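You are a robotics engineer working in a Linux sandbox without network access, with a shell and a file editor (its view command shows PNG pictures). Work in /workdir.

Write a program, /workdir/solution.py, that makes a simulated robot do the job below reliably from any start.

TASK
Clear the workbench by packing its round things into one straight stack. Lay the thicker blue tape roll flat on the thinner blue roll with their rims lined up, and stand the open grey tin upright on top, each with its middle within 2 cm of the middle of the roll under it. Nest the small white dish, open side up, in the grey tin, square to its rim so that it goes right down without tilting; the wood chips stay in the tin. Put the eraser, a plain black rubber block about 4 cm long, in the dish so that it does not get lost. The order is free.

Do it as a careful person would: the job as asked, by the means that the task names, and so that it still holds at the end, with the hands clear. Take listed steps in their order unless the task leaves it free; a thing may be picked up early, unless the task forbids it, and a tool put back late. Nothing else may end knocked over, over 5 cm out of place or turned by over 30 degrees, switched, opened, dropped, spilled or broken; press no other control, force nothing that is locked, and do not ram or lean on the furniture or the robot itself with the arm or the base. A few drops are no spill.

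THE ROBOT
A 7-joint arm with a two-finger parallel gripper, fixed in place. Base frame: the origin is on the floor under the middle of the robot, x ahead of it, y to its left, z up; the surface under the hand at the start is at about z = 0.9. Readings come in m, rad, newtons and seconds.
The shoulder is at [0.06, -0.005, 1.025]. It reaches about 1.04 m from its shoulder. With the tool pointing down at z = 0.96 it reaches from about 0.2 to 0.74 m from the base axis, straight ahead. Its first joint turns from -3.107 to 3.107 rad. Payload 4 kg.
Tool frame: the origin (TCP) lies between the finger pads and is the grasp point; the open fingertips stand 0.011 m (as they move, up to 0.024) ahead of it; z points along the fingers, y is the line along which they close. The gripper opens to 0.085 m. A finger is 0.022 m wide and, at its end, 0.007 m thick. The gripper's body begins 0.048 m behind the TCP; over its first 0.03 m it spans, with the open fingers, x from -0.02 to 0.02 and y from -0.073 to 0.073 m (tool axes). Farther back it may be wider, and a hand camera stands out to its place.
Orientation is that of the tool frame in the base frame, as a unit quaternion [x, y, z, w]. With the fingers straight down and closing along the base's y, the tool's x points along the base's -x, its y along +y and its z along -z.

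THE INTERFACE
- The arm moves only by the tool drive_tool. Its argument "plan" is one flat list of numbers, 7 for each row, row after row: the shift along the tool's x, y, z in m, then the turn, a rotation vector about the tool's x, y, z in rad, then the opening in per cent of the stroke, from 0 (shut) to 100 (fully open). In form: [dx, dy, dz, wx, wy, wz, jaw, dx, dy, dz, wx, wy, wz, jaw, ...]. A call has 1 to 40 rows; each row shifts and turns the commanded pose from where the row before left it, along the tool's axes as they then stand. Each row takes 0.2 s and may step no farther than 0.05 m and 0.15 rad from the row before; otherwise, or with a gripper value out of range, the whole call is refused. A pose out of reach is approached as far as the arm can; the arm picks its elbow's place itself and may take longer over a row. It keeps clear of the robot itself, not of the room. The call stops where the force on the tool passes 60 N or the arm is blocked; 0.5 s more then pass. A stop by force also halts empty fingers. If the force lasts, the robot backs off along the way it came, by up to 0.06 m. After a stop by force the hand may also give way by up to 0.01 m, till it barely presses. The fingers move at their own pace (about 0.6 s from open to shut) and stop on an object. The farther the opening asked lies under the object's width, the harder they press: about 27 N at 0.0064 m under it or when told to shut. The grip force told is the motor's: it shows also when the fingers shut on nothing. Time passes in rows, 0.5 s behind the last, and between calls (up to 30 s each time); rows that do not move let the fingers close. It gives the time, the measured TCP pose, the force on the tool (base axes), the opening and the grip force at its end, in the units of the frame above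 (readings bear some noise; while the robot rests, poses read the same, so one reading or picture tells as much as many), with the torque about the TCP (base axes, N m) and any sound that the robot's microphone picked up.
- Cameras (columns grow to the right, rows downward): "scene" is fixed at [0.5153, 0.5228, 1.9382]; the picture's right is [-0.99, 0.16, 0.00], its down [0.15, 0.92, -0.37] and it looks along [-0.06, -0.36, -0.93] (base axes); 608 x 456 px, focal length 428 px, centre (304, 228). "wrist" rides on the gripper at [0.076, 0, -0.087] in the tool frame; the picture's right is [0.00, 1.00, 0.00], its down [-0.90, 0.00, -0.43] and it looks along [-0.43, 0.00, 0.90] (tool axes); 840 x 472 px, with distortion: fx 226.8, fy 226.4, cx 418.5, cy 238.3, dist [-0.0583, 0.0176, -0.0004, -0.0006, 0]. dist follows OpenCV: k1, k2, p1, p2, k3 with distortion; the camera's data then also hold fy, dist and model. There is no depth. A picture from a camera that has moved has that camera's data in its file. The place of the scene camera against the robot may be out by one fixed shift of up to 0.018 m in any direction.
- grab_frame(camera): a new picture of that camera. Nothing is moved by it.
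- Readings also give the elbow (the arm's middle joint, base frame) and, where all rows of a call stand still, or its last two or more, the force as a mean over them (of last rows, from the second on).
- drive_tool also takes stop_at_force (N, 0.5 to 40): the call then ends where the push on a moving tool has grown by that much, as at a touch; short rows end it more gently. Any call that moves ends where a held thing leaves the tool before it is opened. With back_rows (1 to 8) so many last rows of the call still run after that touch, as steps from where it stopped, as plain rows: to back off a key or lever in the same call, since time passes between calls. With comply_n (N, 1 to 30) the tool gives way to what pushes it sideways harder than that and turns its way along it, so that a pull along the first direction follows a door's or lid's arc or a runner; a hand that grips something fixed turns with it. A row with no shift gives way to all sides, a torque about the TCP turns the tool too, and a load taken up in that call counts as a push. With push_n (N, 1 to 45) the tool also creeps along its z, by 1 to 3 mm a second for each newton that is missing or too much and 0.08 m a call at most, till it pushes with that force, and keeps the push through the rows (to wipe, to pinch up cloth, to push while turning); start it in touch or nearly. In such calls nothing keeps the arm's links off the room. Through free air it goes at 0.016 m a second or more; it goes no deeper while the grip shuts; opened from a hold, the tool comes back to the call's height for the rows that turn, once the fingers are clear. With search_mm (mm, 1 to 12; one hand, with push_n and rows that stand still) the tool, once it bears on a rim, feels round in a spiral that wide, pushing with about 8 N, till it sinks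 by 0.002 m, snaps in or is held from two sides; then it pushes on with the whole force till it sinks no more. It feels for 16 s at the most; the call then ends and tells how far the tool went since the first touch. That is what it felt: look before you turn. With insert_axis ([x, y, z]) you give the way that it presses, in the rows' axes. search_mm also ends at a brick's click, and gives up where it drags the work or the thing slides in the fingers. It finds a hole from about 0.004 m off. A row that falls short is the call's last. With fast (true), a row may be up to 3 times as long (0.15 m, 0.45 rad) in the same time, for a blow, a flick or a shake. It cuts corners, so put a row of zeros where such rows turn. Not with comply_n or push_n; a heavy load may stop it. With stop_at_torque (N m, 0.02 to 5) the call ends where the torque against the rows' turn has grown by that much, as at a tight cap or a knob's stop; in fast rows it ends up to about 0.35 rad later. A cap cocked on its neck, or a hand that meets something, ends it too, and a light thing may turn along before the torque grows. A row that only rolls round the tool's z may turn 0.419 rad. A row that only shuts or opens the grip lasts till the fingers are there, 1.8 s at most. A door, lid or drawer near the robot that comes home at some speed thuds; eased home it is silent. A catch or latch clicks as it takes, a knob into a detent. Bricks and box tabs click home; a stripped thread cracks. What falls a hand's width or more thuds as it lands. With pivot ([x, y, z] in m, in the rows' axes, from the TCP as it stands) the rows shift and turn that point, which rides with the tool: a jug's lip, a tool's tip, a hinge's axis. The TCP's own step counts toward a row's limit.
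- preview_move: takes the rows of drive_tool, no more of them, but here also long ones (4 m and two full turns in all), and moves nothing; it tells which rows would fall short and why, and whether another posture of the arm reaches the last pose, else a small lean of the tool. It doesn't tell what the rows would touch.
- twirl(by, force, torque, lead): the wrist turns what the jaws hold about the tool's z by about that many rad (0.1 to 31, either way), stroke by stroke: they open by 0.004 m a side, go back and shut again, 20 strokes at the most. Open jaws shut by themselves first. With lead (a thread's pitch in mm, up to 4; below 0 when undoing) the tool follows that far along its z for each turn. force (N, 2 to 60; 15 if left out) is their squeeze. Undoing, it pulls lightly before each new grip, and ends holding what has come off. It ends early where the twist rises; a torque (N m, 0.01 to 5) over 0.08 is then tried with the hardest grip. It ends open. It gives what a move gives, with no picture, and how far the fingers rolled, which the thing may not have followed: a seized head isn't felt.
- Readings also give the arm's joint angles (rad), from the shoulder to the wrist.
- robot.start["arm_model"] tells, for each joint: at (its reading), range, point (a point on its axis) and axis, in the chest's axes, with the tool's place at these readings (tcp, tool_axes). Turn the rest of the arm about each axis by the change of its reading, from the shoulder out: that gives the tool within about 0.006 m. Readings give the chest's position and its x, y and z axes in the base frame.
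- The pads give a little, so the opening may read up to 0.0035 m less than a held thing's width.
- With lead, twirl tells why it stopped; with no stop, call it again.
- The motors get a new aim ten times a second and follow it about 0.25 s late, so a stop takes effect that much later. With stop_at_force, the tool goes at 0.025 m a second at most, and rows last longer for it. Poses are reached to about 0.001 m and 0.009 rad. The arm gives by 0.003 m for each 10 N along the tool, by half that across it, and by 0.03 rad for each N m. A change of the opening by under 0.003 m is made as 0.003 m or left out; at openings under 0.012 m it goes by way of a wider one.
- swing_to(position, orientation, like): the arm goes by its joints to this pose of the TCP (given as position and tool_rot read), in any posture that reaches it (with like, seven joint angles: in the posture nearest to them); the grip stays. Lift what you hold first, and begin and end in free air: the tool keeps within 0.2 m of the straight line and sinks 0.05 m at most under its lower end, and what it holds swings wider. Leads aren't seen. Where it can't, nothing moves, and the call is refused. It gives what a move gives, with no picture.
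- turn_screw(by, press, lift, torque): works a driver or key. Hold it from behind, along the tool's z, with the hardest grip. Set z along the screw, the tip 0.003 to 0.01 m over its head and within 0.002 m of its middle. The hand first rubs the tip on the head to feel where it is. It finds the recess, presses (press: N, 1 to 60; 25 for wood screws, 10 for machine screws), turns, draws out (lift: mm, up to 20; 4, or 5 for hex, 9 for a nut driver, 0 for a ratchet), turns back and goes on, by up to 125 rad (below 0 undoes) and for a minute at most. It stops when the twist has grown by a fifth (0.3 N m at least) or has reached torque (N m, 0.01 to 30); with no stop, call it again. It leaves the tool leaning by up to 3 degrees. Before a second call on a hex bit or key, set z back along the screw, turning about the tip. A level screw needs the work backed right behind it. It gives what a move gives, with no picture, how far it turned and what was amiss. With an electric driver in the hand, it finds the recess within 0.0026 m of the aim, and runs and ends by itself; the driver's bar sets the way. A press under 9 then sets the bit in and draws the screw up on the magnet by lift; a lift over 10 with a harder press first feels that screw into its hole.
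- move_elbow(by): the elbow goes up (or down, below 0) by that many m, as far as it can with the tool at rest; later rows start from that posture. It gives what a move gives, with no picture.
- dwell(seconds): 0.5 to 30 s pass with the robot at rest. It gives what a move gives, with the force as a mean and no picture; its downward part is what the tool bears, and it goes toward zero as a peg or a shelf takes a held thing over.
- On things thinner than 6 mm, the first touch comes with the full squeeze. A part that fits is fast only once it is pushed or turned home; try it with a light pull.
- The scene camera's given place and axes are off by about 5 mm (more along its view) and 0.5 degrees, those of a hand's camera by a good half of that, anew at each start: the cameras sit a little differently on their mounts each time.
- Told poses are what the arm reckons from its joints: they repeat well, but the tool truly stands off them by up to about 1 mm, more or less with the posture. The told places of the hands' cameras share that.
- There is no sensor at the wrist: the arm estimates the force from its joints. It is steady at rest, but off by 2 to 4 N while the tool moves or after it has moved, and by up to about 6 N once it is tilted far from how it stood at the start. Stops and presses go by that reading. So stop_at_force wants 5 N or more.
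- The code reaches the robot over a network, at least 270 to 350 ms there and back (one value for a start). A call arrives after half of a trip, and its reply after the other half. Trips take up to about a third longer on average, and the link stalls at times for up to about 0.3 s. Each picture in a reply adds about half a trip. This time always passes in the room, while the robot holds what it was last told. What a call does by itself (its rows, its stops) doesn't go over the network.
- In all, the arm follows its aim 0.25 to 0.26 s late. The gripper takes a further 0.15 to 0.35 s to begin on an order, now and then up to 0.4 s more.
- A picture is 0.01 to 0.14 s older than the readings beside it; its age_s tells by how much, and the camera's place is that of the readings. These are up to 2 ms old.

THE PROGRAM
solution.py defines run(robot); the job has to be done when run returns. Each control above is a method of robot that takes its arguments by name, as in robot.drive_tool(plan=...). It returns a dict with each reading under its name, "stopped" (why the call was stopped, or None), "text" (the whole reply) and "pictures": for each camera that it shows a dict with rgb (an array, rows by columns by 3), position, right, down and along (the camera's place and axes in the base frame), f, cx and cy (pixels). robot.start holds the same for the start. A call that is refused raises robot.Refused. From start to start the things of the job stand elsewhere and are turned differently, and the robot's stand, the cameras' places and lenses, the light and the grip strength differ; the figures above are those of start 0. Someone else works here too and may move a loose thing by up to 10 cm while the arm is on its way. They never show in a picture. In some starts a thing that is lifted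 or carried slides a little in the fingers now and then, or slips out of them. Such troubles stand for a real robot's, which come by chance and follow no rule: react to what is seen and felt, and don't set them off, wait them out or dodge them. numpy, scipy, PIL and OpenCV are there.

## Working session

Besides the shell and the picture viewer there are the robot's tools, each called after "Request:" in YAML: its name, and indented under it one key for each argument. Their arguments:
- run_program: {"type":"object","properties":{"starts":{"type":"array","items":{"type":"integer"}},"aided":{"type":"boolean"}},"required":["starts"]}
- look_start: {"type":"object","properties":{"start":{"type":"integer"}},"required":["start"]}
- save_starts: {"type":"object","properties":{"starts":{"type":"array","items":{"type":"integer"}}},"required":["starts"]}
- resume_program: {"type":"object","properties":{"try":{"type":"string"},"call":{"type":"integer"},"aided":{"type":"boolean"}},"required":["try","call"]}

Start 0 reads:
time_s: 0.0
position: [0.3983, 0.151, 1.1509]
tool_rot: [0.0, 1.0, 0.0, 0.0]
contact_force: [0.0, 0.0, 0.0]
ft_torque: [0.0, 0.0, 0.0]
gripper_width: 0.0853
grasp_force: 0.1
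joint angles: [0.012, 0.166, -0.501, 1.363, 0.08, 1.634, 2.641]
elbow: [0.1272, -0.005, 1.44]
chest position: [0.0001, 0.0, 1.0249]
chest axes: [[1.0, 0.0, 0.0], [0.0, 1.0, 0.0], [0.0, 0.0, 1.0]]
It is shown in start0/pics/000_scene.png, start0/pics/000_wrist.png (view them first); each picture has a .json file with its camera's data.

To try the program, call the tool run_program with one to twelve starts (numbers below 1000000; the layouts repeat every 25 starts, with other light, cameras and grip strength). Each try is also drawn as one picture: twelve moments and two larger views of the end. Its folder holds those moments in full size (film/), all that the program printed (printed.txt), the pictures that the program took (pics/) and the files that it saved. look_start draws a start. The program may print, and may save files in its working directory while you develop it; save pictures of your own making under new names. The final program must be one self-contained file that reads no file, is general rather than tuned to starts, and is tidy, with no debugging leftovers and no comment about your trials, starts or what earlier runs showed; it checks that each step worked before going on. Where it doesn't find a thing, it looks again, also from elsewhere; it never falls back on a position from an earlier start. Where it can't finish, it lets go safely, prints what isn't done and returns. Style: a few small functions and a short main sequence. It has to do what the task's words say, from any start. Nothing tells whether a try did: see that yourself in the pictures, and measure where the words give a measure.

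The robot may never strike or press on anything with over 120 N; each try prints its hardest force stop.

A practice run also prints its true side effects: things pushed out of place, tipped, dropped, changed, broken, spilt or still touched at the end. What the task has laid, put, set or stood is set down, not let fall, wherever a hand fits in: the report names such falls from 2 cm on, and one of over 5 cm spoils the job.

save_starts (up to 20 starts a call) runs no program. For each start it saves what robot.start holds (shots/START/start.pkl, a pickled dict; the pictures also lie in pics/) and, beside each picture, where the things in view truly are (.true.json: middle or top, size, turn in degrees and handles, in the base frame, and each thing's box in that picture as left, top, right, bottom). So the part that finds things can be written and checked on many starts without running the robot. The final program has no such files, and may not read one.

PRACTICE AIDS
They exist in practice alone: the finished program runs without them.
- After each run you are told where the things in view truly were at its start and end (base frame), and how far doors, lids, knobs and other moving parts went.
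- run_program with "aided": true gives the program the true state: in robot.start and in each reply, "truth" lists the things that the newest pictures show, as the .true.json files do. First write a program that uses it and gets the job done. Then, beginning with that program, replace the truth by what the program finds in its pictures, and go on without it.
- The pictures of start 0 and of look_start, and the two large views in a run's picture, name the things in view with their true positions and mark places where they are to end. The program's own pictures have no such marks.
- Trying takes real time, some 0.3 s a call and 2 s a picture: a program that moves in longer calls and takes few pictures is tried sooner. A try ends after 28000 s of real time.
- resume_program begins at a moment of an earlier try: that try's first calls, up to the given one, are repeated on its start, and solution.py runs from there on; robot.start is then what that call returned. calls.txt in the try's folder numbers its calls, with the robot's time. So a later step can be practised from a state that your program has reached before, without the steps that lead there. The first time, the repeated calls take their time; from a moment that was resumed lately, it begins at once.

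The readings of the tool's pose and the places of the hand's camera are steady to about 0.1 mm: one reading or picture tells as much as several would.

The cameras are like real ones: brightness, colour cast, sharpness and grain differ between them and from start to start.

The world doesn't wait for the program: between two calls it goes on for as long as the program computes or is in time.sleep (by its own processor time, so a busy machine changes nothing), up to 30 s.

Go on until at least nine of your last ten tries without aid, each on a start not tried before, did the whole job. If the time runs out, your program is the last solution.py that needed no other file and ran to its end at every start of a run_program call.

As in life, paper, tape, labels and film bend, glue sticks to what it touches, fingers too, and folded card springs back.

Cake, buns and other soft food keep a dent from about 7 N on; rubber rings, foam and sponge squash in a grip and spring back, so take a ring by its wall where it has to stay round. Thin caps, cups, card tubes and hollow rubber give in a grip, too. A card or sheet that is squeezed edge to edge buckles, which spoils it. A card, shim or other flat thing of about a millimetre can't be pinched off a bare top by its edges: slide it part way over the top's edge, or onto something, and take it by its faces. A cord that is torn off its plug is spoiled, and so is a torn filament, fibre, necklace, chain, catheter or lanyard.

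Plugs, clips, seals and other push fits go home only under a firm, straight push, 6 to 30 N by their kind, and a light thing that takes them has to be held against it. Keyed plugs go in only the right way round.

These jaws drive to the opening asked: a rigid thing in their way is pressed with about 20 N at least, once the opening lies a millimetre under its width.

```bash
cd /workdir; ls -laR . | head -50; cat start0/pics/*.json; nproc; free -g; python3 -c "import cv2, numpy, scipy; print(cv2.__version__, numpy.__version__, scipy.__version__)"; pip list 2>/dev/null
```

```text
.:
total 16
drwxr-xr-x  4 agent agent 4096 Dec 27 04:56 .
drwxr-xr-x 22 root  root  4096 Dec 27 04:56 ..
drwxr-xr-x  2 agent agent 4096 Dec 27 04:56 pics
drwxr-xr-x  3 agent agent 4096 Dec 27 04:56 start0

./pics:
total 8
drwxr-xr-x 2 agent agent 4096 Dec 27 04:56 .
drwxr-xr-x 4 agent agent 4096 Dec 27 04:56 ..

./start0:
total 12
drwxr-xr-x 3 agent agent 4096 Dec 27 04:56 .
drwxr-xr-x 4 agent agent 4096 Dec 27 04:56 ..
drwxr-xr-x 2 agent agent 4096 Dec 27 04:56 pics

./start0/pics:
total 1076
drwxr-xr-x 2 agent agent   4096 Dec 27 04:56 .
drwxr-xr-x 3 agent agent   4096 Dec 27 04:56 ..
-rw-r--r-- 1 agent agent    198 Jan  1  1970 000_scene.json
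-rw-r--r-- 1 agent agent 441775 Jan  1  1970 000_scene.png
-rw-r--r-- 1 agent agent    277 Jan  1  1970 000_wrist.json
-rw-r--r-- 1 agent agent 639247 Jan  1  1970 000_wrist.png
{"position": [0.5153, 0.5228, 1.9382], "right": [-0.9875, 0.1574, 0.0], "down": [0.1465, 0.9192, -0.3655], "along": [-0.0575, -0.3609, -0.9308], "f": 428.4, "cx": 304.0, "cy": 228.0, "age_s": 0.054}{"position": [0.3223, 0.1521, 1.2381], "right": [0.0019, 1.0, -0.0001], "down": [0.9031, -0.0018, 0.4295], "along": [0.4295, -0.0009, -0.9031], "f": 226.8, "cx": 418.5, "cy": 238.3, "fy": 226.4, "dist": [-0.0583, 0.0176, -0.0004, -0.0006, 0], "model": "radial", "age_s": 0.025}2
               total        used        free      shared  buff/cache   available
Mem:               3           0           3           0           0           3
Swap:              0           0           0
4.12.0 2.3.5 1.16.1
```

View /workdir/start0/pics/000_scene.png

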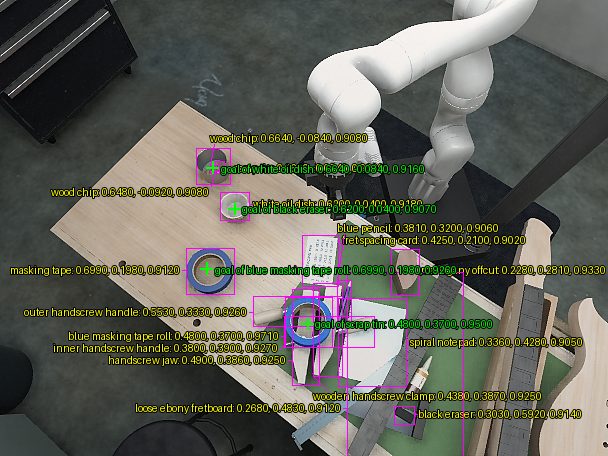

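View /workdir/start0/pics/000_wrist.png

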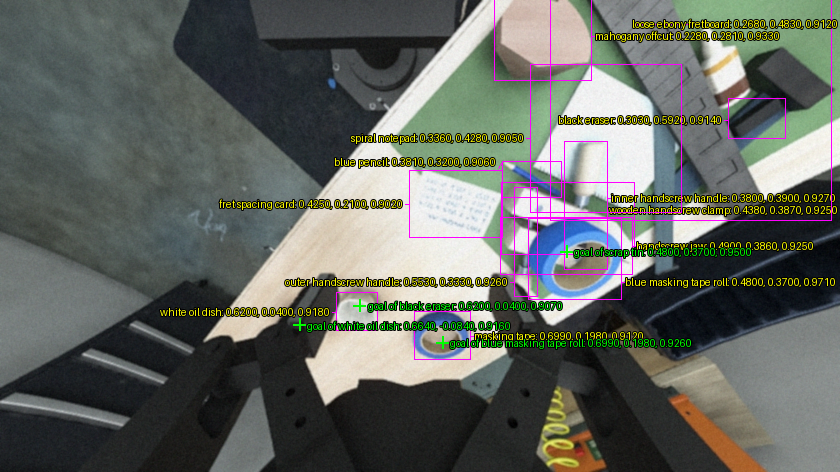

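Request:
save_starts:
  starts: [0,1,2,3,4,5,6,7,8,9,10,11,12,13,14,15,16,17,18,19]

```text
shots/0: start.pkl, pics/000_scene.true.json, pics/000_wrist.true.json
shots/1: start.pkl, pics/000_scene.true.json, pics/000_wrist.true.json
shots/2: start.pkl, pics/000_scene.true.json, pics/000_wrist.true.json
shots/3: start.pkl, pics/000_scene.true.json, pics/000_wrist.true.json
shots/4: start.pkl, pics/000_scene.true.json, pics/000_wrist.true.json
shots/5: start.pkl, pics/000_scene.true.json, pics/000_wrist.true.json
shots/6: start.pkl, pics/000_scene.true.json, pics/000_wrist.true.json
shots/7: start.pkl, pics/000_scene.true.json, pics/000_wrist.true.json
shots/8: start.pkl, pics/000_scene.true.json, pics/000_wrist.true.json
shots/9: start.pkl, pics/000_scene.true.json, pics/000_wrist.true.json
shots/10: start.pkl, pics/000_scene.true.json, pics/000_wrist.true.json
shots/11: start.pkl, pics/000_scene.true.json, pics/000_wrist.true.json
shots/12: start.pkl, pics/000_scene.true.json, pics/000_wrist.true.json
shots/13: start.pkl, pics/000_scene.true.json, pics/000_wrist.true.json
shots/14: start.pkl, pics/000_scene.true.json, pics/000_wrist.true.json
shots/15: start.pkl, pics/000_scene.true.json, pics/000_wrist.true.json
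shots/16: start.pkl, pics/000_scene.true.json, pics/000_wrist.true.json
shots/17: start.pkl, pics/000_scene.true.json, pics/000_wrist.true.json
shots/18: start.pkl, pics/000_scene.true.json, pics/000_wrist.true.json
shots/19: start.pkl, pics/000_scene.true.json, pics/000_wrist.true.json
```

```bash
cd /workdir; ls -R shots/0; cat shots/0/pics/000_scene.true.json; echo; python3 -c "
import pickle
s=pickle.load(open('shots/0/start.pkl','rb'))
for k,v in s.items():
    if k=='pictures':
        for c,p in v.items():
            print(c,{a:(b if a!='rgb' else b.shape) for a,b in p.items()})
    else: print(k,v)
"
```

```text
shots/0:
pics
start.pkl

shots/0/pics:
000_scene.json
000_scene.png
000_scene.true.json
000_wrist.json
000_wrist.png
000_wrist.true.json
{"time_s": 0.0, "things": [{"name": "blue masking tape roll", "centre": [0.48, 0.37, 0.971], "size": [0.104, 0.104, 0.048], "yaw": -45.0, "tilt": 0, "foot_top_z": [0.946, 0.995], "box": [285, 297, 332, 347]}, {"name": "masking tape", "centre": [0.699, 0.198, 0.912], "size": [0.112, 0.112, 0.025], "yaw": 42.0, "tilt": 0, "foot_top_z": [0.9, 0.925], "box": [186, 248, 234, 294]}, {"name": "scrap tin", "centre": [0.664, -0.084, 0.93], "size": [0.08, 0.078, 0.06], "yaw": -63.0, "tilt": 0, "foot_top_z": [0.9, 0.96], "box": [196, 148, 230, 184]}, {"name": "white oil dish", "centre": [0.62, 0.04, 0.918], "size": [0.074, 0.072, 0.037], "yaw": 40.0, "tilt": 0, "foot_top_z": [0.9, 0.937], "box": [220, 192, 249, 220]}, {"name": "black eraser", "centre": [0.303, 0.592, 0.914], "size": [0.04, 0.02, 0.012], "yaw": -39.0, "tilt": 0, "foot_top_z": [0.908, 0.92], "box": [394, 406, 414, 424]}, {"name": "fret spacing card", "centre": [0.425, 0.21, 0.902], "size": [0.127, 0.076, 0.0], "yaw": -107.0, "tilt": 0, "foot_top_z": [0.902, 0.903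], "box": [302, 235, 338, 286]}, {"name": "blue pencil", "centre": [0.381, 0.32, 0.906], "size": [0.107, 0.009, 0.008], "yaw": -117.0, "tilt": 0, "foot_top_z": [0.902, 0.91], "box": [337, 280, 351, 322]}, {"name": "mahogany offcut", "centre": [0.228, 0.281, 0.933], "size": [0.095, 0.057, 0.061], "yaw": -90.0, "tilt": 0, "foot_top_z": [0.902, 0.963], "box": [391, 249, 419, 295]}, {"name": "wooden handscrew clamp", "centre": [0.438, 0.387, 0.925], "size": [0.207, 0.037, 0.044], "yaw": -108.0, "tilt": 0, "foot_top_z": [0.902, 0.947], "box": [313, 283, 342, 376]}, {"name": "inner handscrew handle", "centre": [0.38, 0.39, 0.927], "handles": [[0.359, 0.388, 0.927]], "moves": "turns", "axis": [-1.0, -0.1, 0.01], "pivot": [0.414, 0.393, 0.927], "now": -0.0, "shut_open": [0.0, 360.0], "box": [284, 316, 374, 347]}, {"name": "outer handscrew handle", "centre": [0.553, 0.333, 0.926], "handles": [[0.575, 0.335, 0.925]], "moves": "turns", "axis": [1.0, 0.1, -0.01], "pivot": [0.52, 0.33, 0.926], "now": -0.0, "shut_open": [0.0, 360.0], "box": [253, 296, 342, 326]}, {"name": "handscrew jaw", "centre": [0.49, 0.386, 0.925], "moves": "turns", "axis": [0.01, 0.0, 1.0], "pivot": [0.496, 0.401, 0.924], "now": -0.0, "shut_open": [-12.0, 38.0], "box": [292, 289, 319, 385]}, {"name": "spiral notepad", "centre": [0.336, 0.428, 0.905], "size": [0.183, 0.132, 0.006], "yaw": -111.0, "tilt": 0, "foot_top_z": [0.902, 0.908], "box": [338, 298, 406, 386]}, {"name": "loose ebony fretboard", "centre": [0.268, 0.483, 0.912], "size": [0.47, 0.059, 0.006], "yaw": -132.0, "tilt": 2, "foot_top_z": [0.902, 0.923], "box": [347, 272, 463, 456]}, {"name": "wood chip", "centre": [0.648, -0.092, 0.908], "size": [0.034, 0.014, 0.009], "yaw": -63.0, "tilt": 0, "foot_top_z": [0.904, 0.913], "box": [215, 161, 224, 171]},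 {"name": "wood chip", "centre": [0.664, -0.084, 0.908], "size": [0.03, 0.014, 0.009], "yaw": -59.0, "tilt": 0, "foot_top_z": [0.904, 0.913], "box": [210, 165, 219, 173]}]}
stopped None
text time_s: 0.0
position: [0.3983, 0.151, 1.1509]
tool_rot: [0.0, 1.0, 0.0, 0.0]
contact_force: [0.0, 0.0, 0.0]
ft_torque: [0.0, 0.0, 0.0]
gripper_width: 0.0853
grasp_force: 0.1
joint angles: [0.012, 0.166, -0.501, 1.363, 0.08, 1.634, 2.641]
elbow: [0.1272, -0.005, 1.44]
chest position: [0.0001, 0.0, 1.0249]
chest axes: [[1.0, 0.0, 0.0], [0.0, 1.0, 0.0], [0.0, 0.0, 1.0]]
time_s 0.0
position [0.3983, 0.151, 1.1509]
tool_rot [0.0, 1.0, 0.0, 0.0]
contact_force [0.0, 0.0, 0.0]
ft_torque [0.0, 0.0, 0.0]
gripper_width 0.0853
grasp_force 0.1
joint angles [0.012, 0.166, -0.501, 1.363, 0.08, 1.634, 2.641]
elbow [0.1272, -0.005, 1.44]
chest position [0.0001, 0.0, 1.0249]
chest axes [[1.0, 0.0, 0.0], [0.0, 1.0, 0.0], [0.0, 0.0, 1.0]]
scene {'position': array([0.5153, 0.5228, 1.9382]), 'right': array([-0.9875,  0.1574,  0.    ]), 'down': array([ 0.1465,  0.9192, -0.3655]), 'along': array([-0.0575, -0.3609, -0.9308]), 'f': 428.4, 'cx': 304.0, 'cy': 228.0, 'age_s': 0.054, 'rgb': (456, 608, 3)}
wrist {'position': array([0.3223, 0.1521, 1.2381]), 'right': array([ 1.9e-03,  1.0e+00, -1.0e-04]), 'down': array([ 0.9031, -0.0018,  0.4295]), 'along': array([ 4.295e-01, -9.000e-04, -9.031e-01]), 'f': 226.8, 'cx': 418.5, 'cy': 238.3, 'fy': 226.4, 'dist': array([-0.0583,  0.0176, -0.0004, -0.0006,  0.    ]), 'model': 'radial', 'age_s': 0.025, 'rgb': (472, 840, 3)}
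arm_model {'at': [0.01169, 0.16616, -0.50056, 1.36223, 0.07959, 1.6338, 2.64051], 'range': [[-3.05433, 3.05433], [-2.19911, 2.19911], [-3.05433, 3.05433], [0.03491, 2.53073], [-3.05433, 3.05433], [-2.04204, 2.04204], [-3.05433, 3.05433]], 'point': [[0.06, 0.0, -0.1284], [0.0601, -0.0054, 0.0], [0.0949, -0.0113, 0.2075], [0.1266, -0.0054, 0.4155], [0.306, 0.1002, 0.429], [0.3986, 0.1511, 0.4356], [0.3984, 0.1513, 0.2681]], 'axis': [[0.0, 0.0, 1.0], [-0.0116, 0.9999, 0.0], [-0.1654, -0.0019, -0.9862], [-0.4835, 0.8717, 0.0794], [-0.8752, -0.4798, -0.0623], [-0.4807, 0.8769, 0.0001], [0.0007, 0.0003, 1.0]], 'slides': [False, False, False, False, False, False, False], 'tcp': [0.3983, 0.1512, 0.1261], 'tool_axes': [[-1.0, -0.0004, 0.0007], [-0.0005, 1.0, -0.0003], [-0.0007, -0.0003, -1.0]]}
```

Request:
save_starts:
  starts: [20,21,22,23,24,25,26,27,28,29,30,31,32,33,34,35,36,37,38,39]

```text
shots/20: start.pkl, pics/000_scene.true.json, pics/000_wrist.true.json
shots/21: start.pkl, pics/000_scene.true.json, pics/000_wrist.true.json
shots/22: start.pkl, pics/000_scene.true.json, pics/000_wrist.true.json
shots/23: start.pkl, pics/000_scene.true.json, pics/000_wrist.true.json
shots/24: start.pkl, pics/000_scene.true.json, pics/000_wrist.true.json
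shots/25: start.pkl, pics/000_scene.true.json, pics/000_wrist.true.json
shots/26: start.pkl, pics/000_scene.true.json, pics/000_wrist.true.json
shots/27: start.pkl, pics/000_scene.true.json, pics/000_wrist.true.json
shots/28: start.pkl, pics/000_scene.true.json, pics/000_wrist.true.json
shots/29: start.pkl, pics/000_scene.true.json, pics/000_wrist.true.json
shots/30: start.pkl, pics/000_scene.true.json, pics/000_wrist.true.json
shots/31: start.pkl, pics/000_scene.true.json, pics/000_wrist.true.json
shots/32: start.pkl, pics/000_scene.true.json, pics/000_wrist.true.json
shots/33: start.pkl, pics/000_scene.true.json, pics/000_wrist.true.json
shots/34: start.pkl, pics/000_scene.true.json, pics/000_wrist.true.json
shots/35: start.pkl, pics/000_scene.true.json, pics/000_wrist.true.json
shots/36: start.pkl, pics/000_scene.true.json, pics/000_wrist.true.json
shots/37: start.pkl, pics/000_scene.true.json, pics/000_wrist.true.json
shots/38: start.pkl, pics/000_scene.true.json, pics/000_wrist.true.json
shots/39: start.pkl, pics/000_scene.true.json, pics/000_wrist.true.json
```

```bash
cd /workdir; cat > tab.py <<'E'
import json,pickle,numpy as np,sys
for i in range(int(sys.argv[1]),int(sys.argv[2])):
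    t=json.load(open(f'shots/{i}/pics/000_scene.true.json'))['things']
    s=pickle.load(open(f'shots/{i}/start.pkl','rb'))
    print(i,s['position'],s['tool_rot'],s['pictures']['scene']['position'],s['pictures']['scene']['f'], s['chest position'], len(t))
    for n in ['blue masking tape roll','masking tape','scrap tin','white oil dish','black eraser']:
        x=[a for a in t if a['name']==n]
        if x: 
            a=x[0];print('    ',n[:12].ljust(12),a['centre'],a['size'],a['yaw'],a['tilt'],a['foot_top_z'],'r=%.2f'%np.hypot(*a['centre'][:2]))
        else: print('    ',n,'MISSING')
E
python3 tab.py 0 27
```

```text
0 [0.3983, 0.151, 1.1509] [0.0, 1.0, 0.0, 0.0] [0.5153 0.5228 1.9382] 428.4 [0.0001, 0.0, 1.0249] 16
     blue masking [0.48, 0.37, 0.971] [0.104, 0.104, 0.048] -45.0 0 [0.946, 0.995] r=0.61
     masking tape [0.699, 0.198, 0.912] [0.112, 0.112, 0.025] 42.0 0 [0.9, 0.925] r=0.73
     scrap tin    [0.664, -0.084, 0.93] [0.08, 0.078, 0.06] -63.0 0 [0.9, 0.96] r=0.67
     white oil di [0.62, 0.04, 0.918] [0.074, 0.072, 0.037] 40.0 0 [0.9, 0.937] r=0.62
     black eraser [0.303, 0.592, 0.914] [0.04, 0.02, 0.012] -39.0 0 [0.908, 0.92] r=0.67
1 [0.3622, -0.1005, 1.1966] [0.0, 1.0, 0.0, 0.001] [0.1819 0.2918 1.9951] 588.1 [-0.0001, 0.0, 1.0246] 9
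     blue masking [0.48, 0.37, 0.971] [0.104, 0.104, 0.048] -45.0 0 [0.946, 0.995] r=0.61
     masking tape [0.76, 0.092, 0.912] [0.112, 0.112, 0.025] 121.0 0 [0.9, 0.925] r=0.77
     scrap tin    [0.574, -0.048, 0.93] [0.08, 0.078, 0.06] 3.0 0 [0.9, 0.96] r=0.58
     white oil di [0.605, 0.205, 0.918] [0.074, 0.072, 0.037] 21.0 0 [0.9, 0.937] r=0.64
     black eraser [0.303, 0.592, 0.914] [0.04, 0.02, 0.012] -39.0 0 [0.908, 0.92] r=0.67
2 [0.2201, 0.3046, 1.1506] [0.0, 1.0, -0.001, -0.001] [0.4214 0.3658 1.9792] 405.7 [-0.0001, 0.0, 1.0248] 16
     blue masking [0.48, 0.37, 0.971] [0.104, 0.104, 0.048] -45.0 0 [0.946, 0.995] r=0.61
     masking tape [0.718, 0.227, 0.912] [0.112, 0.112, 0.025] -136.0 0 [0.9, 0.925] r=0.75
     scrap tin    [0.574, -0.102, 0.93] [0.08, 0.078, 0.06] 104.0 0 [0.9, 0.96] r=0.58
     white oil di [0.527, 0.05, 0.918] [0.074, 0.072, 0.037] 23.0 0 [0.9, 0.937] r=0.53
     black eraser [0.303, 0.592, 0.914] [0.04, 0.02, 0.012] -39.0 0 [0.908, 0.92] r=0.67
3 [0.265, 0.267, 1.2168] [0.0, 1.0, 0.0, 0.0] [0.2291 0.3582 2.0226] 391.8 [0.0001, 0.0, 1.0248] 16
     blue masking [0.445, 0.405, 0.971] [0.104, 0.104, 0.048] -45.0 0 [0.946, 0.995] r=0.60
     masking tape [0.585, 0.184, 0.912] [0.112, 0.112, 0.025] 29.0 0 [0.9, 0.925] r=0.61
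     scrap tin    [0.732, -0.032, 0.93] [0.08, 0.078, 0.06] 10.0 0 [0.9, 0.96] r=0.73
     white oil di [0.496, -0.001, 0.918] [0.074, 0.072, 0.037] 3.0 0 [0.9, 0.937] r=0.50
     black eraser [0.268, 0.627, 0.914] [0.04, 0.02, 0.012] -39.0 0 [0.908, 0.92] r=0.68
4 [0.367, -0.0787, 1.2019] [0.0, 1.0, 0.0, 0.0] [0.552  0.1316 2.0388] 490.1 [-0.0, -0.0, 1.0249] 9
     blue masking [0.445, 0.405, 0.971] [0.104, 0.104, 0.048] -45.0 0 [0.946, 0.995] r=0.60
     masking tape [0.601, 0.194, 0.912] [0.112, 0.112, 0.025] -148.0 0 [0.9, 0.925] r=0.63
     scrap tin    [0.696, -0.1, 0.93] [0.08, 0.078, 0.06] -147.0 0 [0.9, 0.96] r=0.70
     white oil di [0.52, 0.06, 0.918] [0.074, 0.072, 0.037] 101.0 0 [0.9, 0.937] r=0.52
     black eraser [0.268, 0.627, 0.914] [0.04, 0.02, 0.012] -39.0 0 [0.908, 0.92] r=0.68
5 [0.3699, -0.0703, 1.1511] [-0.001, 1.0, 0.0, 0.0] [0.38   0.0801 2.0207] 593.7 [0.0, 0.0001, 1.0249] 12
     blue masking [0.48, 0.37, 0.971] [0.104, 0.104, 0.048] -45.0 0 [0.946, 0.995] r=0.61
     masking tape [0.786, 0.058, 0.912] [0.112, 0.112, 0.025] -65.0 0 [0.9, 0.925] r=0.79
     scrap tin    [0.672, -0.025, 0.93] [0.08, 0.078, 0.06] -172.0 0 [0.9, 0.96] r=0.67
     white oil di [0.643, 0.17, 0.918] [0.074, 0.072, 0.037] -33.0 0 [0.9, 0.937] r=0.67
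     black eraser [0.303, 0.592, 0.914] [0.04, 0.02, 0.012] -39.0 0 [0.908, 0.92] r=0.67
6 [0.3417, 0.1572, 1.1517] [0.001, 1.0, -0.002, 0.0] [0.5466 0.3096 2.0294] 391.3 [0.0001, -0.0001, 1.0245] 15
     blue masking [0.516, 0.405, 0.971] [0.104, 0.104, 0.048] -45.0 0 [0.946, 0.995] r=0.66
     masking tape [0.758, 0.34, 0.912] [0.112, 0.112, 0.025] -92.0 0 [0.9, 0.925] r=0.83
     scrap tin    [0.711, -0.157, 0.93] [0.08, 0.078, 0.06] -58.0 0 [0.9, 0.96] r=0.73
     white oil di [0.568, 0.05, 0.918] [0.074, 0.072, 0.037] 104.0 0 [0.9, 0.937] r=0.57
     black eraser [0.338, 0.627, 0.914] [0.04, 0.02, 0.012] -39.0 0 [0.908, 0.92] r=0.71
7 [0.1503, 0.3449, 1.151] [0.0, 1.0, 0.0, 0.0] [0.6299 0.181  1.9702] 486.8 [-0.0, -0.0002, 1.0248] 16
     blue masking [0.48, 0.37, 0.971] [0.104, 0.104, 0.048] -45.0 0 [0.946, 0.995] r=0.61
     masking tape [0.691, 0.308, 0.912] [0.112, 0.112, 0.025] -52.0 0 [0.9, 0.925] r=0.76
     scrap tin    [0.794, 0.082, 0.93] [0.08, 0.078, 0.06] -115.0 0 [0.9, 0.96] r=0.80
     white oil di [0.585, -0.007, 0.918] [0.074, 0.072, 0.037] -112.0 0 [0.9, 0.937] r=0.59
     black eraser [0.303, 0.592, 0.914] [0.04, 0.02, 0.012] -39.0 0 [0.908, 0.92] r=0.67
8 [0.3592, 0.2874, 1.1504] [0.0, 1.0, -0.001, 0.0] [0.4532 0.4959 1.9611] 394.8 [0.0001, -0.0, 1.0249] 16
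     blue masking [0.48, 0.37, 0.971] [0.104, 0.104, 0.048] -45.0 0 [0.946, 0.995] r=0.61
     masking tape [0.793, 0.195, 0.912] [0.112, 0.112, 0.025] 116.0 0 [0.9, 0.925] r=0.82
     scrap tin    [0.653, -0.102, 0.93] [0.08, 0.078, 0.06] 108.0 0 [0.9, 0.96] r=0.66
     white oil di [0.503, -0.016, 0.918] [0.074, 0.072, 0.037] -85.0 0 [0.9, 0.937] r=0.50
     black eraser [0.303, 0.592, 0.914] [0.04, 0.02, 0.012] -39.0 0 [0.908, 0.92] r=0.67
9 [0.226, 0.3, 1.1513] [0.0, 1.0, 0.0, 0.0] [0.3212 0.5036 1.956 ] 403.0 [0.0001, -0.0002, 1.0249] 16
     blue masking [0.48, 0.441, 0.971] [0.104, 0.104, 0.048] -45.0 0 [0.946, 0.995] r=0.65
     masking tape [0.677, 0.303, 0.912] [0.112, 0.112, 0.025] 97.0 0 [0.9, 0.925] r=0.74
     scrap tin    [0.794, 0.127, 0.93] [0.08, 0.078, 0.06] 61.0 0 [0.9, 0.96] r=0.80
     white oil di [0.549, 0.149, 0.918] [0.074, 0.072, 0.037] 29.0 0 [0.9, 0.937] r=0.57
     black eraser [0.303, 0.663, 0.914] [0.04, 0.02, 0.012] -39.0 0 [0.908, 0.92] r=0.73
10 [0.2846, 0.2464, 1.2443] [-0.001, 1.0, -0.001, 0.0] [0.2923 0.1916 2.0104] 514.4 [-0.0, 0.0002, 1.0249] 15
     blue masking [0.445, 0.405, 0.971] [0.104, 0.104, 0.048] -45.0 0 [0.946, 0.995] r=0.60
     masking tape [0.648, 0.205, 0.912] [0.112, 0.112, 0.025] 134.0 0 [0.9, 0.925] r=0.68
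     scrap tin    [0.718, 0.083, 0.93] [0.08, 0.078, 0.06] 180.0 0 [0.9, 0.96] r=0.72
     white oil di [0.496, 0.038, 0.918] [0.074, 0.072, 0.037] 32.0 0 [0.9, 0.937] r=0.50
     black eraser [0.268, 0.627, 0.914] [0.04, 0.02, 0.012] -39.0 0 [0.908, 0.92] r=0.68
11 [0.2566, -0.2749, 1.1754] [0.0, 1.0, 0.0, 0.0] [ 0.5381 -0.444   2.015 ] 404.1 [-0.0002, 0.0002, 1.0248] 14
     blue masking [0.511, -0.339, 0.971] [0.104, 0.104, 0.048] -135.0 0 [0.946, 0.995] r=0.61
     masking tape [0.255, -0.714, 0.912] [0.112, 0.112, 0.025] 27.0 0 [0.9, 0.925] r=0.76
     scrap tin    [0.05, -0.583, 0.93] [0.08, 0.078, 0.06] 15.0 0 [0.9, 0.96] r=0.59
     white oil di [0.218, -0.423, 0.918] [0.074, 0.072, 0.037] -86.0 0 [0.9, 0.937] r=0.48
     black eraser [0.733, -0.162, 0.914] [0.04, 0.02, 0.012] -129.0 0 [0.908, 0.92] r=0.75
12 [0.3706, -0.0669, 1.1719] [-0.001, 1.0, 0.0, 0.001] [0.7157 0.1973 1.9886] 406.4 [0.0, -0.0002, 1.0249] 7
     blue masking [0.48, 0.441, 0.971] [0.104, 0.104, 0.048] -45.0 0 [0.946, 0.995] r=0.65
     masking tape [0.822, 0.263, 0.912] [0.112, 0.112, 0.025] -4.0 0 [0.9, 0.925] r=0.86
     scrap tin    [0.736, -0.029, 0.93] [0.08, 0.078, 0.06] -153.0 0 [0.9, 0.96] r=0.74
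     white oil di [0.704, 0.169, 0.918] [0.074, 0.072, 0.037] -84.0 0 [0.9, 0.937] r=0.72
     black eraser [0.303, 0.663, 0.914] [0.04, 0.02, 0.012] -39.0 0 [0.908, 0.92] r=0.73
13 [0.3592, 0.279, 1.151] [0.0, 1.0, 0.001, 0.0] [0.3823 0.498  1.9716] 387.6 [-0.0, -0.0001, 1.0247] 16
     blue masking [0.516, 0.405, 0.971] [0.104, 0.104, 0.048] -45.0 0 [0.946, 0.995] r=0.66
     masking tape [0.827, 0.179, 0.912] [0.112, 0.112, 0.025] 92.0 0 [0.9, 0.925] r=0.85
     scrap tin    [0.798, 0.014, 0.93] [0.08, 0.078, 0.06] -134.0 0 [0.9, 0.96] r=0.80
     white oil di [0.56, 0.064, 0.918] [0.074, 0.072, 0.037] -27.0 0 [0.9, 0.937] r=0.56
     black eraser [0.338, 0.627, 0.914] [0.04, 0.02, 0.012] -39.0 0 [0.908, 0.92] r=0.71
14 [0.3771, 0.2631, 1.1907] [0.0, 1.0, 0.0, 0.0] [ 0.6836 -0.0454  1.9582] 480.8 [-0.0001, -0.0001, 1.0249] 16
     blue masking [0.48, 0.37, 0.971] [0.104, 0.104, 0.048] -45.0 0 [0.946, 0.995] r=0.61
     masking tape [0.782, 0.077, 0.912] [0.112, 0.112, 0.025] 38.0 0 [0.9, 0.925] r=0.79
     scrap tin    [0.657, -0.111, 0.93] [0.08, 0.078, 0.06] -121.0 0 [0.9, 0.96] r=0.67
     white oil di [0.521, 0.05, 0.918] [0.074, 0.072, 0.037] -170.0 0 [0.9, 0.937] r=0.52
     black eraser [0.303, 0.592, 0.914] [0.04, 0.02, 0.012] -39.0 0 [0.908, 0.92] r=0.67
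15 [0.3574, -0.1183, 1.1737] [0.0, 1.0, 0.0, 0.0] [0.6686 0.0921 1.9371] 503.0 [0.0001, -0.0, 1.0247] 9
     blue masking [0.445, 0.405, 0.971] [0.104, 0.104, 0.048] -45.0 0 [0.946, 0.995] r=0.60
     masking tape [0.682, 0.098, 0.912] [0.112, 0.112, 0.025] 50.0 0 [0.9, 0.925] r=0.69
     scrap tin    [0.517, 0.015, 0.93] [0.08, 0.078, 0.06] -174.0 0 [0.9, 0.96] r=0.52
     white oil di [0.458, 0.124, 0.918] [0.074, 0.072, 0.037] -143.0 0 [0.9, 0.937] r=0.47
     black eraser [0.268, 0.627, 0.914] [0.04, 0.02, 0.012] -39.0 0 [0.908, 0.92] r=0.68
16 [0.2284, 0.2986, 1.2052] [0.0, 1.0, 0.001, 0.0] [0.4973 0.0552 1.9557] 543.1 [0.0002, 0.0002, 1.0248] 16
     blue masking [0.48, 0.37, 0.971] [0.104, 0.104, 0.048] -45.0 0 [0.946, 0.995] r=0.61
     masking tape [0.73, 0.262, 0.912] [0.112, 0.112, 0.025] -58.0 0 [0.9, 0.925] r=0.78
     scrap tin    [0.749, 0.011, 0.93] [0.08, 0.078, 0.06] 78.0 0 [0.9, 0.96] r=0.75
     white oil di [0.651, 0.1, 0.918] [0.074, 0.072, 0.037] 156.0 0 [0.9, 0.937] r=0.66
     black eraser [0.303, 0.592, 0.914] [0.04, 0.02, 0.012] -39.0 0 [0.908, 0.92] r=0.67
17 [0.3309, 0.1772, 1.1939] [-0.001, 1.0, -0.001, -0.001] [0.5537 0.6274 1.9612] 418.9 [-0.0001, 0.0001, 1.0249] 13
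     blue masking [0.48, 0.441, 0.971] [0.104, 0.104, 0.048] -45.0 0 [0.946, 0.995] r=0.65
     masking tape [0.79, 0.283, 0.912] [0.112, 0.112, 0.025] 149.0 0 [0.9, 0.925] r=0.84
     scrap tin    [0.79, -0.046, 0.93] [0.08, 0.078, 0.06] 123.0 0 [0.9, 0.96] r=0.79
     white oil di [0.657, 0.212, 0.918] [0.074, 0.072, 0.037] -52.0 0 [0.9, 0.937] r=0.69
     black eraser [0.303, 0.663, 0.914] [0.04, 0.02, 0.012] -39.0 0 [0.908, 0.92] r=0.73
18 [0.375, -0.0303, 1.151] [0.0, 1.0, 0.0, 0.0] [0.702  0.2948 2.0227] 418.0 [0.0, 0.0002, 1.0249] 15
     blue masking [0.601, 0.222, 0.971] [0.104, 0.104, 0.048] -90.0 0 [0.946, 0.995] r=0.64
     masking tape [0.729, -0.201, 0.912] [0.112, 0.112, 0.025] -83.0 0 [0.9, 0.925] r=0.76
     scrap tin    [0.586, -0.229, 0.93] [0.08, 0.078, 0.06] 159.0 0 [0.9, 0.96] r=0.63
     white oil di [0.374, -0.031, 0.918] [0.074, 0.072, 0.037] 109.0 0 [0.9, 0.937] r=0.38
     black eraser [0.633, 0.504, 0.914] [0.04, 0.02, 0.012] -84.0 0 [0.908, 0.92] r=0.81
19 [0.2111, 0.3113, 1.2127] [0.0, 1.0, 0.0, 0.0] [0.69   0.387  1.9515] 537.9 [-0.0, -0.0, 1.025] 16
     blue masking [0.48, 0.37, 0.971] [0.104, 0.104, 0.048] -45.0 0 [0.946, 0.995] r=0.61
     masking tape [0.682, 0.298, 0.912] [0.112, 0.112, 0.025] -45.0 0 [0.9, 0.925] r=0.74
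     scrap tin    [0.747, -0.009, 0.93] [0.08, 0.078, 0.06] 165.0 0 [0.9, 0.96] r=0.75
     white oil di [0.528, 0.032, 0.918] [0.074, 0.072, 0.037] 82.0 0 [0.9, 0.937] r=0.53
     black eraser [0.303, 0.592, 0.914] [0.04, 0.02, 0.012] -39.0 0 [0.908, 0.92] r=0.67
20 [0.3294, 0.1821, 1.1509] [-0.001, 1.0, 0.0, 0.0] [0.7179 0.12   1.977 ] 518.3 [-0.0001, -0.0001, 1.0248] 16
     blue masking [0.48, 0.37, 0.971] [0.104, 0.104, 0.048] -45.0 0 [0.946, 0.995] r=0.61
     masking tape [0.733, 0.008, 0.912] [0.112, 0.112, 0.025] 14.0 0 [0.9, 0.925] r=0.73
     scrap tin    [0.62, -0.115, 0.93] [0.08, 0.078, 0.06] -43.0 0 [0.9, 0.96] r=0.63
     white oil di [0.588, 0.14, 0.918] [0.074, 0.072, 0.037] -126.0 0 [0.9, 0.937] r=0.60
     black eraser [0.303, 0.592, 0.914] [0.04, 0.02, 0.012] -39.0 0 [0.908, 0.92] r=0.67
21 [0.3753, -0.0316, 1.2083] [0.0, 1.0, 0.002, 0.0] [0.651  0.2136 2.0127] 531.9 [-0.0001, -0.0001, 1.0247] 6
     blue masking [0.516, 0.405, 0.971] [0.104, 0.104, 0.048] -45.0 0 [0.946, 0.995] r=0.66
     masking tape [0.784, 0.308, 0.912] [0.112, 0.112, 0.025] -15.0 0 [0.9, 0.925] r=0.84
     scrap tin    [0.751, -0.107, 0.93] [0.08, 0.078, 0.06] -134.0 0 [0.9, 0.96] r=0.76
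     white oil di [0.68, 0.16, 0.918] [0.074, 0.072, 0.037] -23.0 0 [0.9, 0.937] r=0.70
     black eraser [0.339, 0.627, 0.914] [0.04, 0.02, 0.012] -39.0 0 [0.908, 0.92] r=0.71
22 [0.3803, 0.2582, 1.1828] [-0.001, 1.0, 0.0, 0.0] [0.5317 0.4846 1.9722] 432.6 [-0.0001, 0.0, 1.0246] 16
     blue masking [0.516, 0.405, 0.971] [0.104, 0.104, 0.048] -45.0 0 [0.946, 0.995] r=0.66
     masking tape [0.788, 0.274, 0.912] [0.112, 0.112, 0.025] -49.0 0 [0.9, 0.925] r=0.83
     scrap tin    [0.781, 0.0, 0.93] [0.08, 0.078, 0.06] 95.0 0 [0.9, 0.96] r=0.78
     white oil di [0.571, 0.096, 0.918] [0.074, 0.072, 0.037] 76.0 0 [0.9, 0.937] r=0.58
     black eraser [0.338, 0.627, 0.914] [0.04, 0.02, 0.012] -39.0 0 [0.908, 0.92] r=0.71
23 [0.4242, -0.2015, 1.1513] [0.0, 1.0, 0.0, 0.0] [0.7231 0.1495 2.0027] 559.9 [0.0, -0.0001, 1.0248] 11
     blue masking [0.48, 0.37, 0.971] [0.104, 0.104, 0.048] -45.0 0 [0.946, 0.995] r=0.61
     masking tape [0.714, 0.116, 0.912] [0.112, 0.112, 0.025] 54.0 0 [0.9, 0.925] r=0.72
     scrap tin    [0.688, -0.159, 0.93] [0.08, 0.078, 0.06] 52.0 0 [0.9, 0.96] r=0.71
     white oil di [0.496, 0.031, 0.918] [0.074, 0.072, 0.037] -114.0 0 [0.9, 0.937] r=0.50
     black eraser [0.303, 0.592, 0.914] [0.04, 0.02, 0.012] -39.0 0 [0.908, 0.92] r=0.67
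24 [0.376, 0.019, 1.151] [0.0, 1.0, 0.0, 0.0] [0.8497 0.2657 1.9657] 512.6 [-0.0, -0.0, 1.0247] 9
     blue masking [0.516, 0.405, 0.971] [0.104, 0.104, 0.048] -45.0 0 [0.946, 0.995] r=0.66
     masking tape [0.831, 0.273, 0.912] [0.112, 0.112, 0.025] -123.0 0 [0.9, 0.925] r=0.87
     scrap tin    [0.729, -0.135, 0.93] [0.08, 0.078, 0.06] -43.0 0 [0.9, 0.96] r=0.74
     white oil di [0.589, 0.073, 0.918] [0.074, 0.072, 0.037] 68.0 0 [0.9, 0.937] r=0.59
     black eraser [0.338, 0.627, 0.914] [0.04, 0.02, 0.012] -39.0 0 [0.908, 0.92] r=0.71
25 [0.3697, 0.0706, 1.2094] [0.0, 1.0, 0.0, 0.001] [0.5962 0.1112 1.9899] 532.4 [0.0, -0.0, 1.025] 14
     blue masking [0.48, 0.37, 0.971] [0.104, 0.104, 0.048] -45.0 0 [0.946, 0.995] r=0.61
     masking tape [0.699, 0.198, 0.912] [0.112, 0.112, 0.025] 42.0 0 [0.9, 0.925] r=0.73
     scrap tin    [0.664, -0.084, 0.93] [0.08, 0.078, 0.06] -63.0 0 [0.9, 0.96] r=0.67
     white oil di [0.62, 0.041, 0.918] [0.074, 0.072, 0.037] 40.0 0 [0.9, 0.937] r=0.62
     black eraser [0.303, 0.592, 0.914] [0.04, 0.02, 0.012] -39.0 0 [0.908, 0.92] r=0.67
26 [0.2715, 0.2608, 1.1516] [0.0, 1.0, 0.0, 0.001] [0.3917 0.2981 2.0202] 472.9 [0.0001, -0.0001, 1.0246] 16
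     blue masking [0.48, 0.37, 0.971] [0.104, 0.104, 0.048] -45.0 0 [0.946, 0.995] r=0.61
     masking tape [0.76, 0.091, 0.912] [0.112, 0.112, 0.025] 121.0 0 [0.9, 0.925] r=0.77
     scrap tin    [0.574, -0.048, 0.93] [0.08, 0.078, 0.06] 3.0 0 [0.9, 0.96] r=0.58
     white oil di [0.605, 0.205, 0.918] [0.074, 0.072, 0.037] 21.0 0 [0.9, 0.937] r=0.64
     black eraser [0.303, 0.592, 0.914] [0.04, 0.02, 0.012] -39.0 0 [0.908, 0.92] r=0.67
```

```bash
cd /workdir; cat > mont.py <<'E'
import sys,cv2,numpy as np
out=sys.argv[1]; cols=int(sys.argv[2]); sc=float(sys.argv[3]); fs=sys.argv[4:]
ims=[]
for f in fs:
    im=cv2.imread(f); im=cv2.resize(im,None,fx=sc,fy=sc,interpolation=cv2.INTER_AREA if sc<1 else cv2.INTER_CUBIC)
    cv2.putText(im,f[-34:],(3,14),0,0.45,(0,255,255),1); ims.append(im)
h=max(i.shape[0] for i in ims); w=max(i.shape[1] for i in ims)
rows=(len(ims)+cols-1)//cols
M=np.zeros((rows*h,cols*w,3),np.uint8)
for k,i in enumerate(ims): M[k//cols*h:k//cols*h+i.shape[0],k%cols*w:k%cols*w+i.shape[1]]=i
cv2.imwrite(out,M)
E
mkdir -p v; python3 mont.py v/a.png 3 1 shots/{0,1,2,3,4,5,6,11,18}/pics/000_scene.png; python3 mont.py v/b.png 2 1 shots/{0,2,7,8,11,18}/pics/000_wrist.png
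```

```text
(no output)
```

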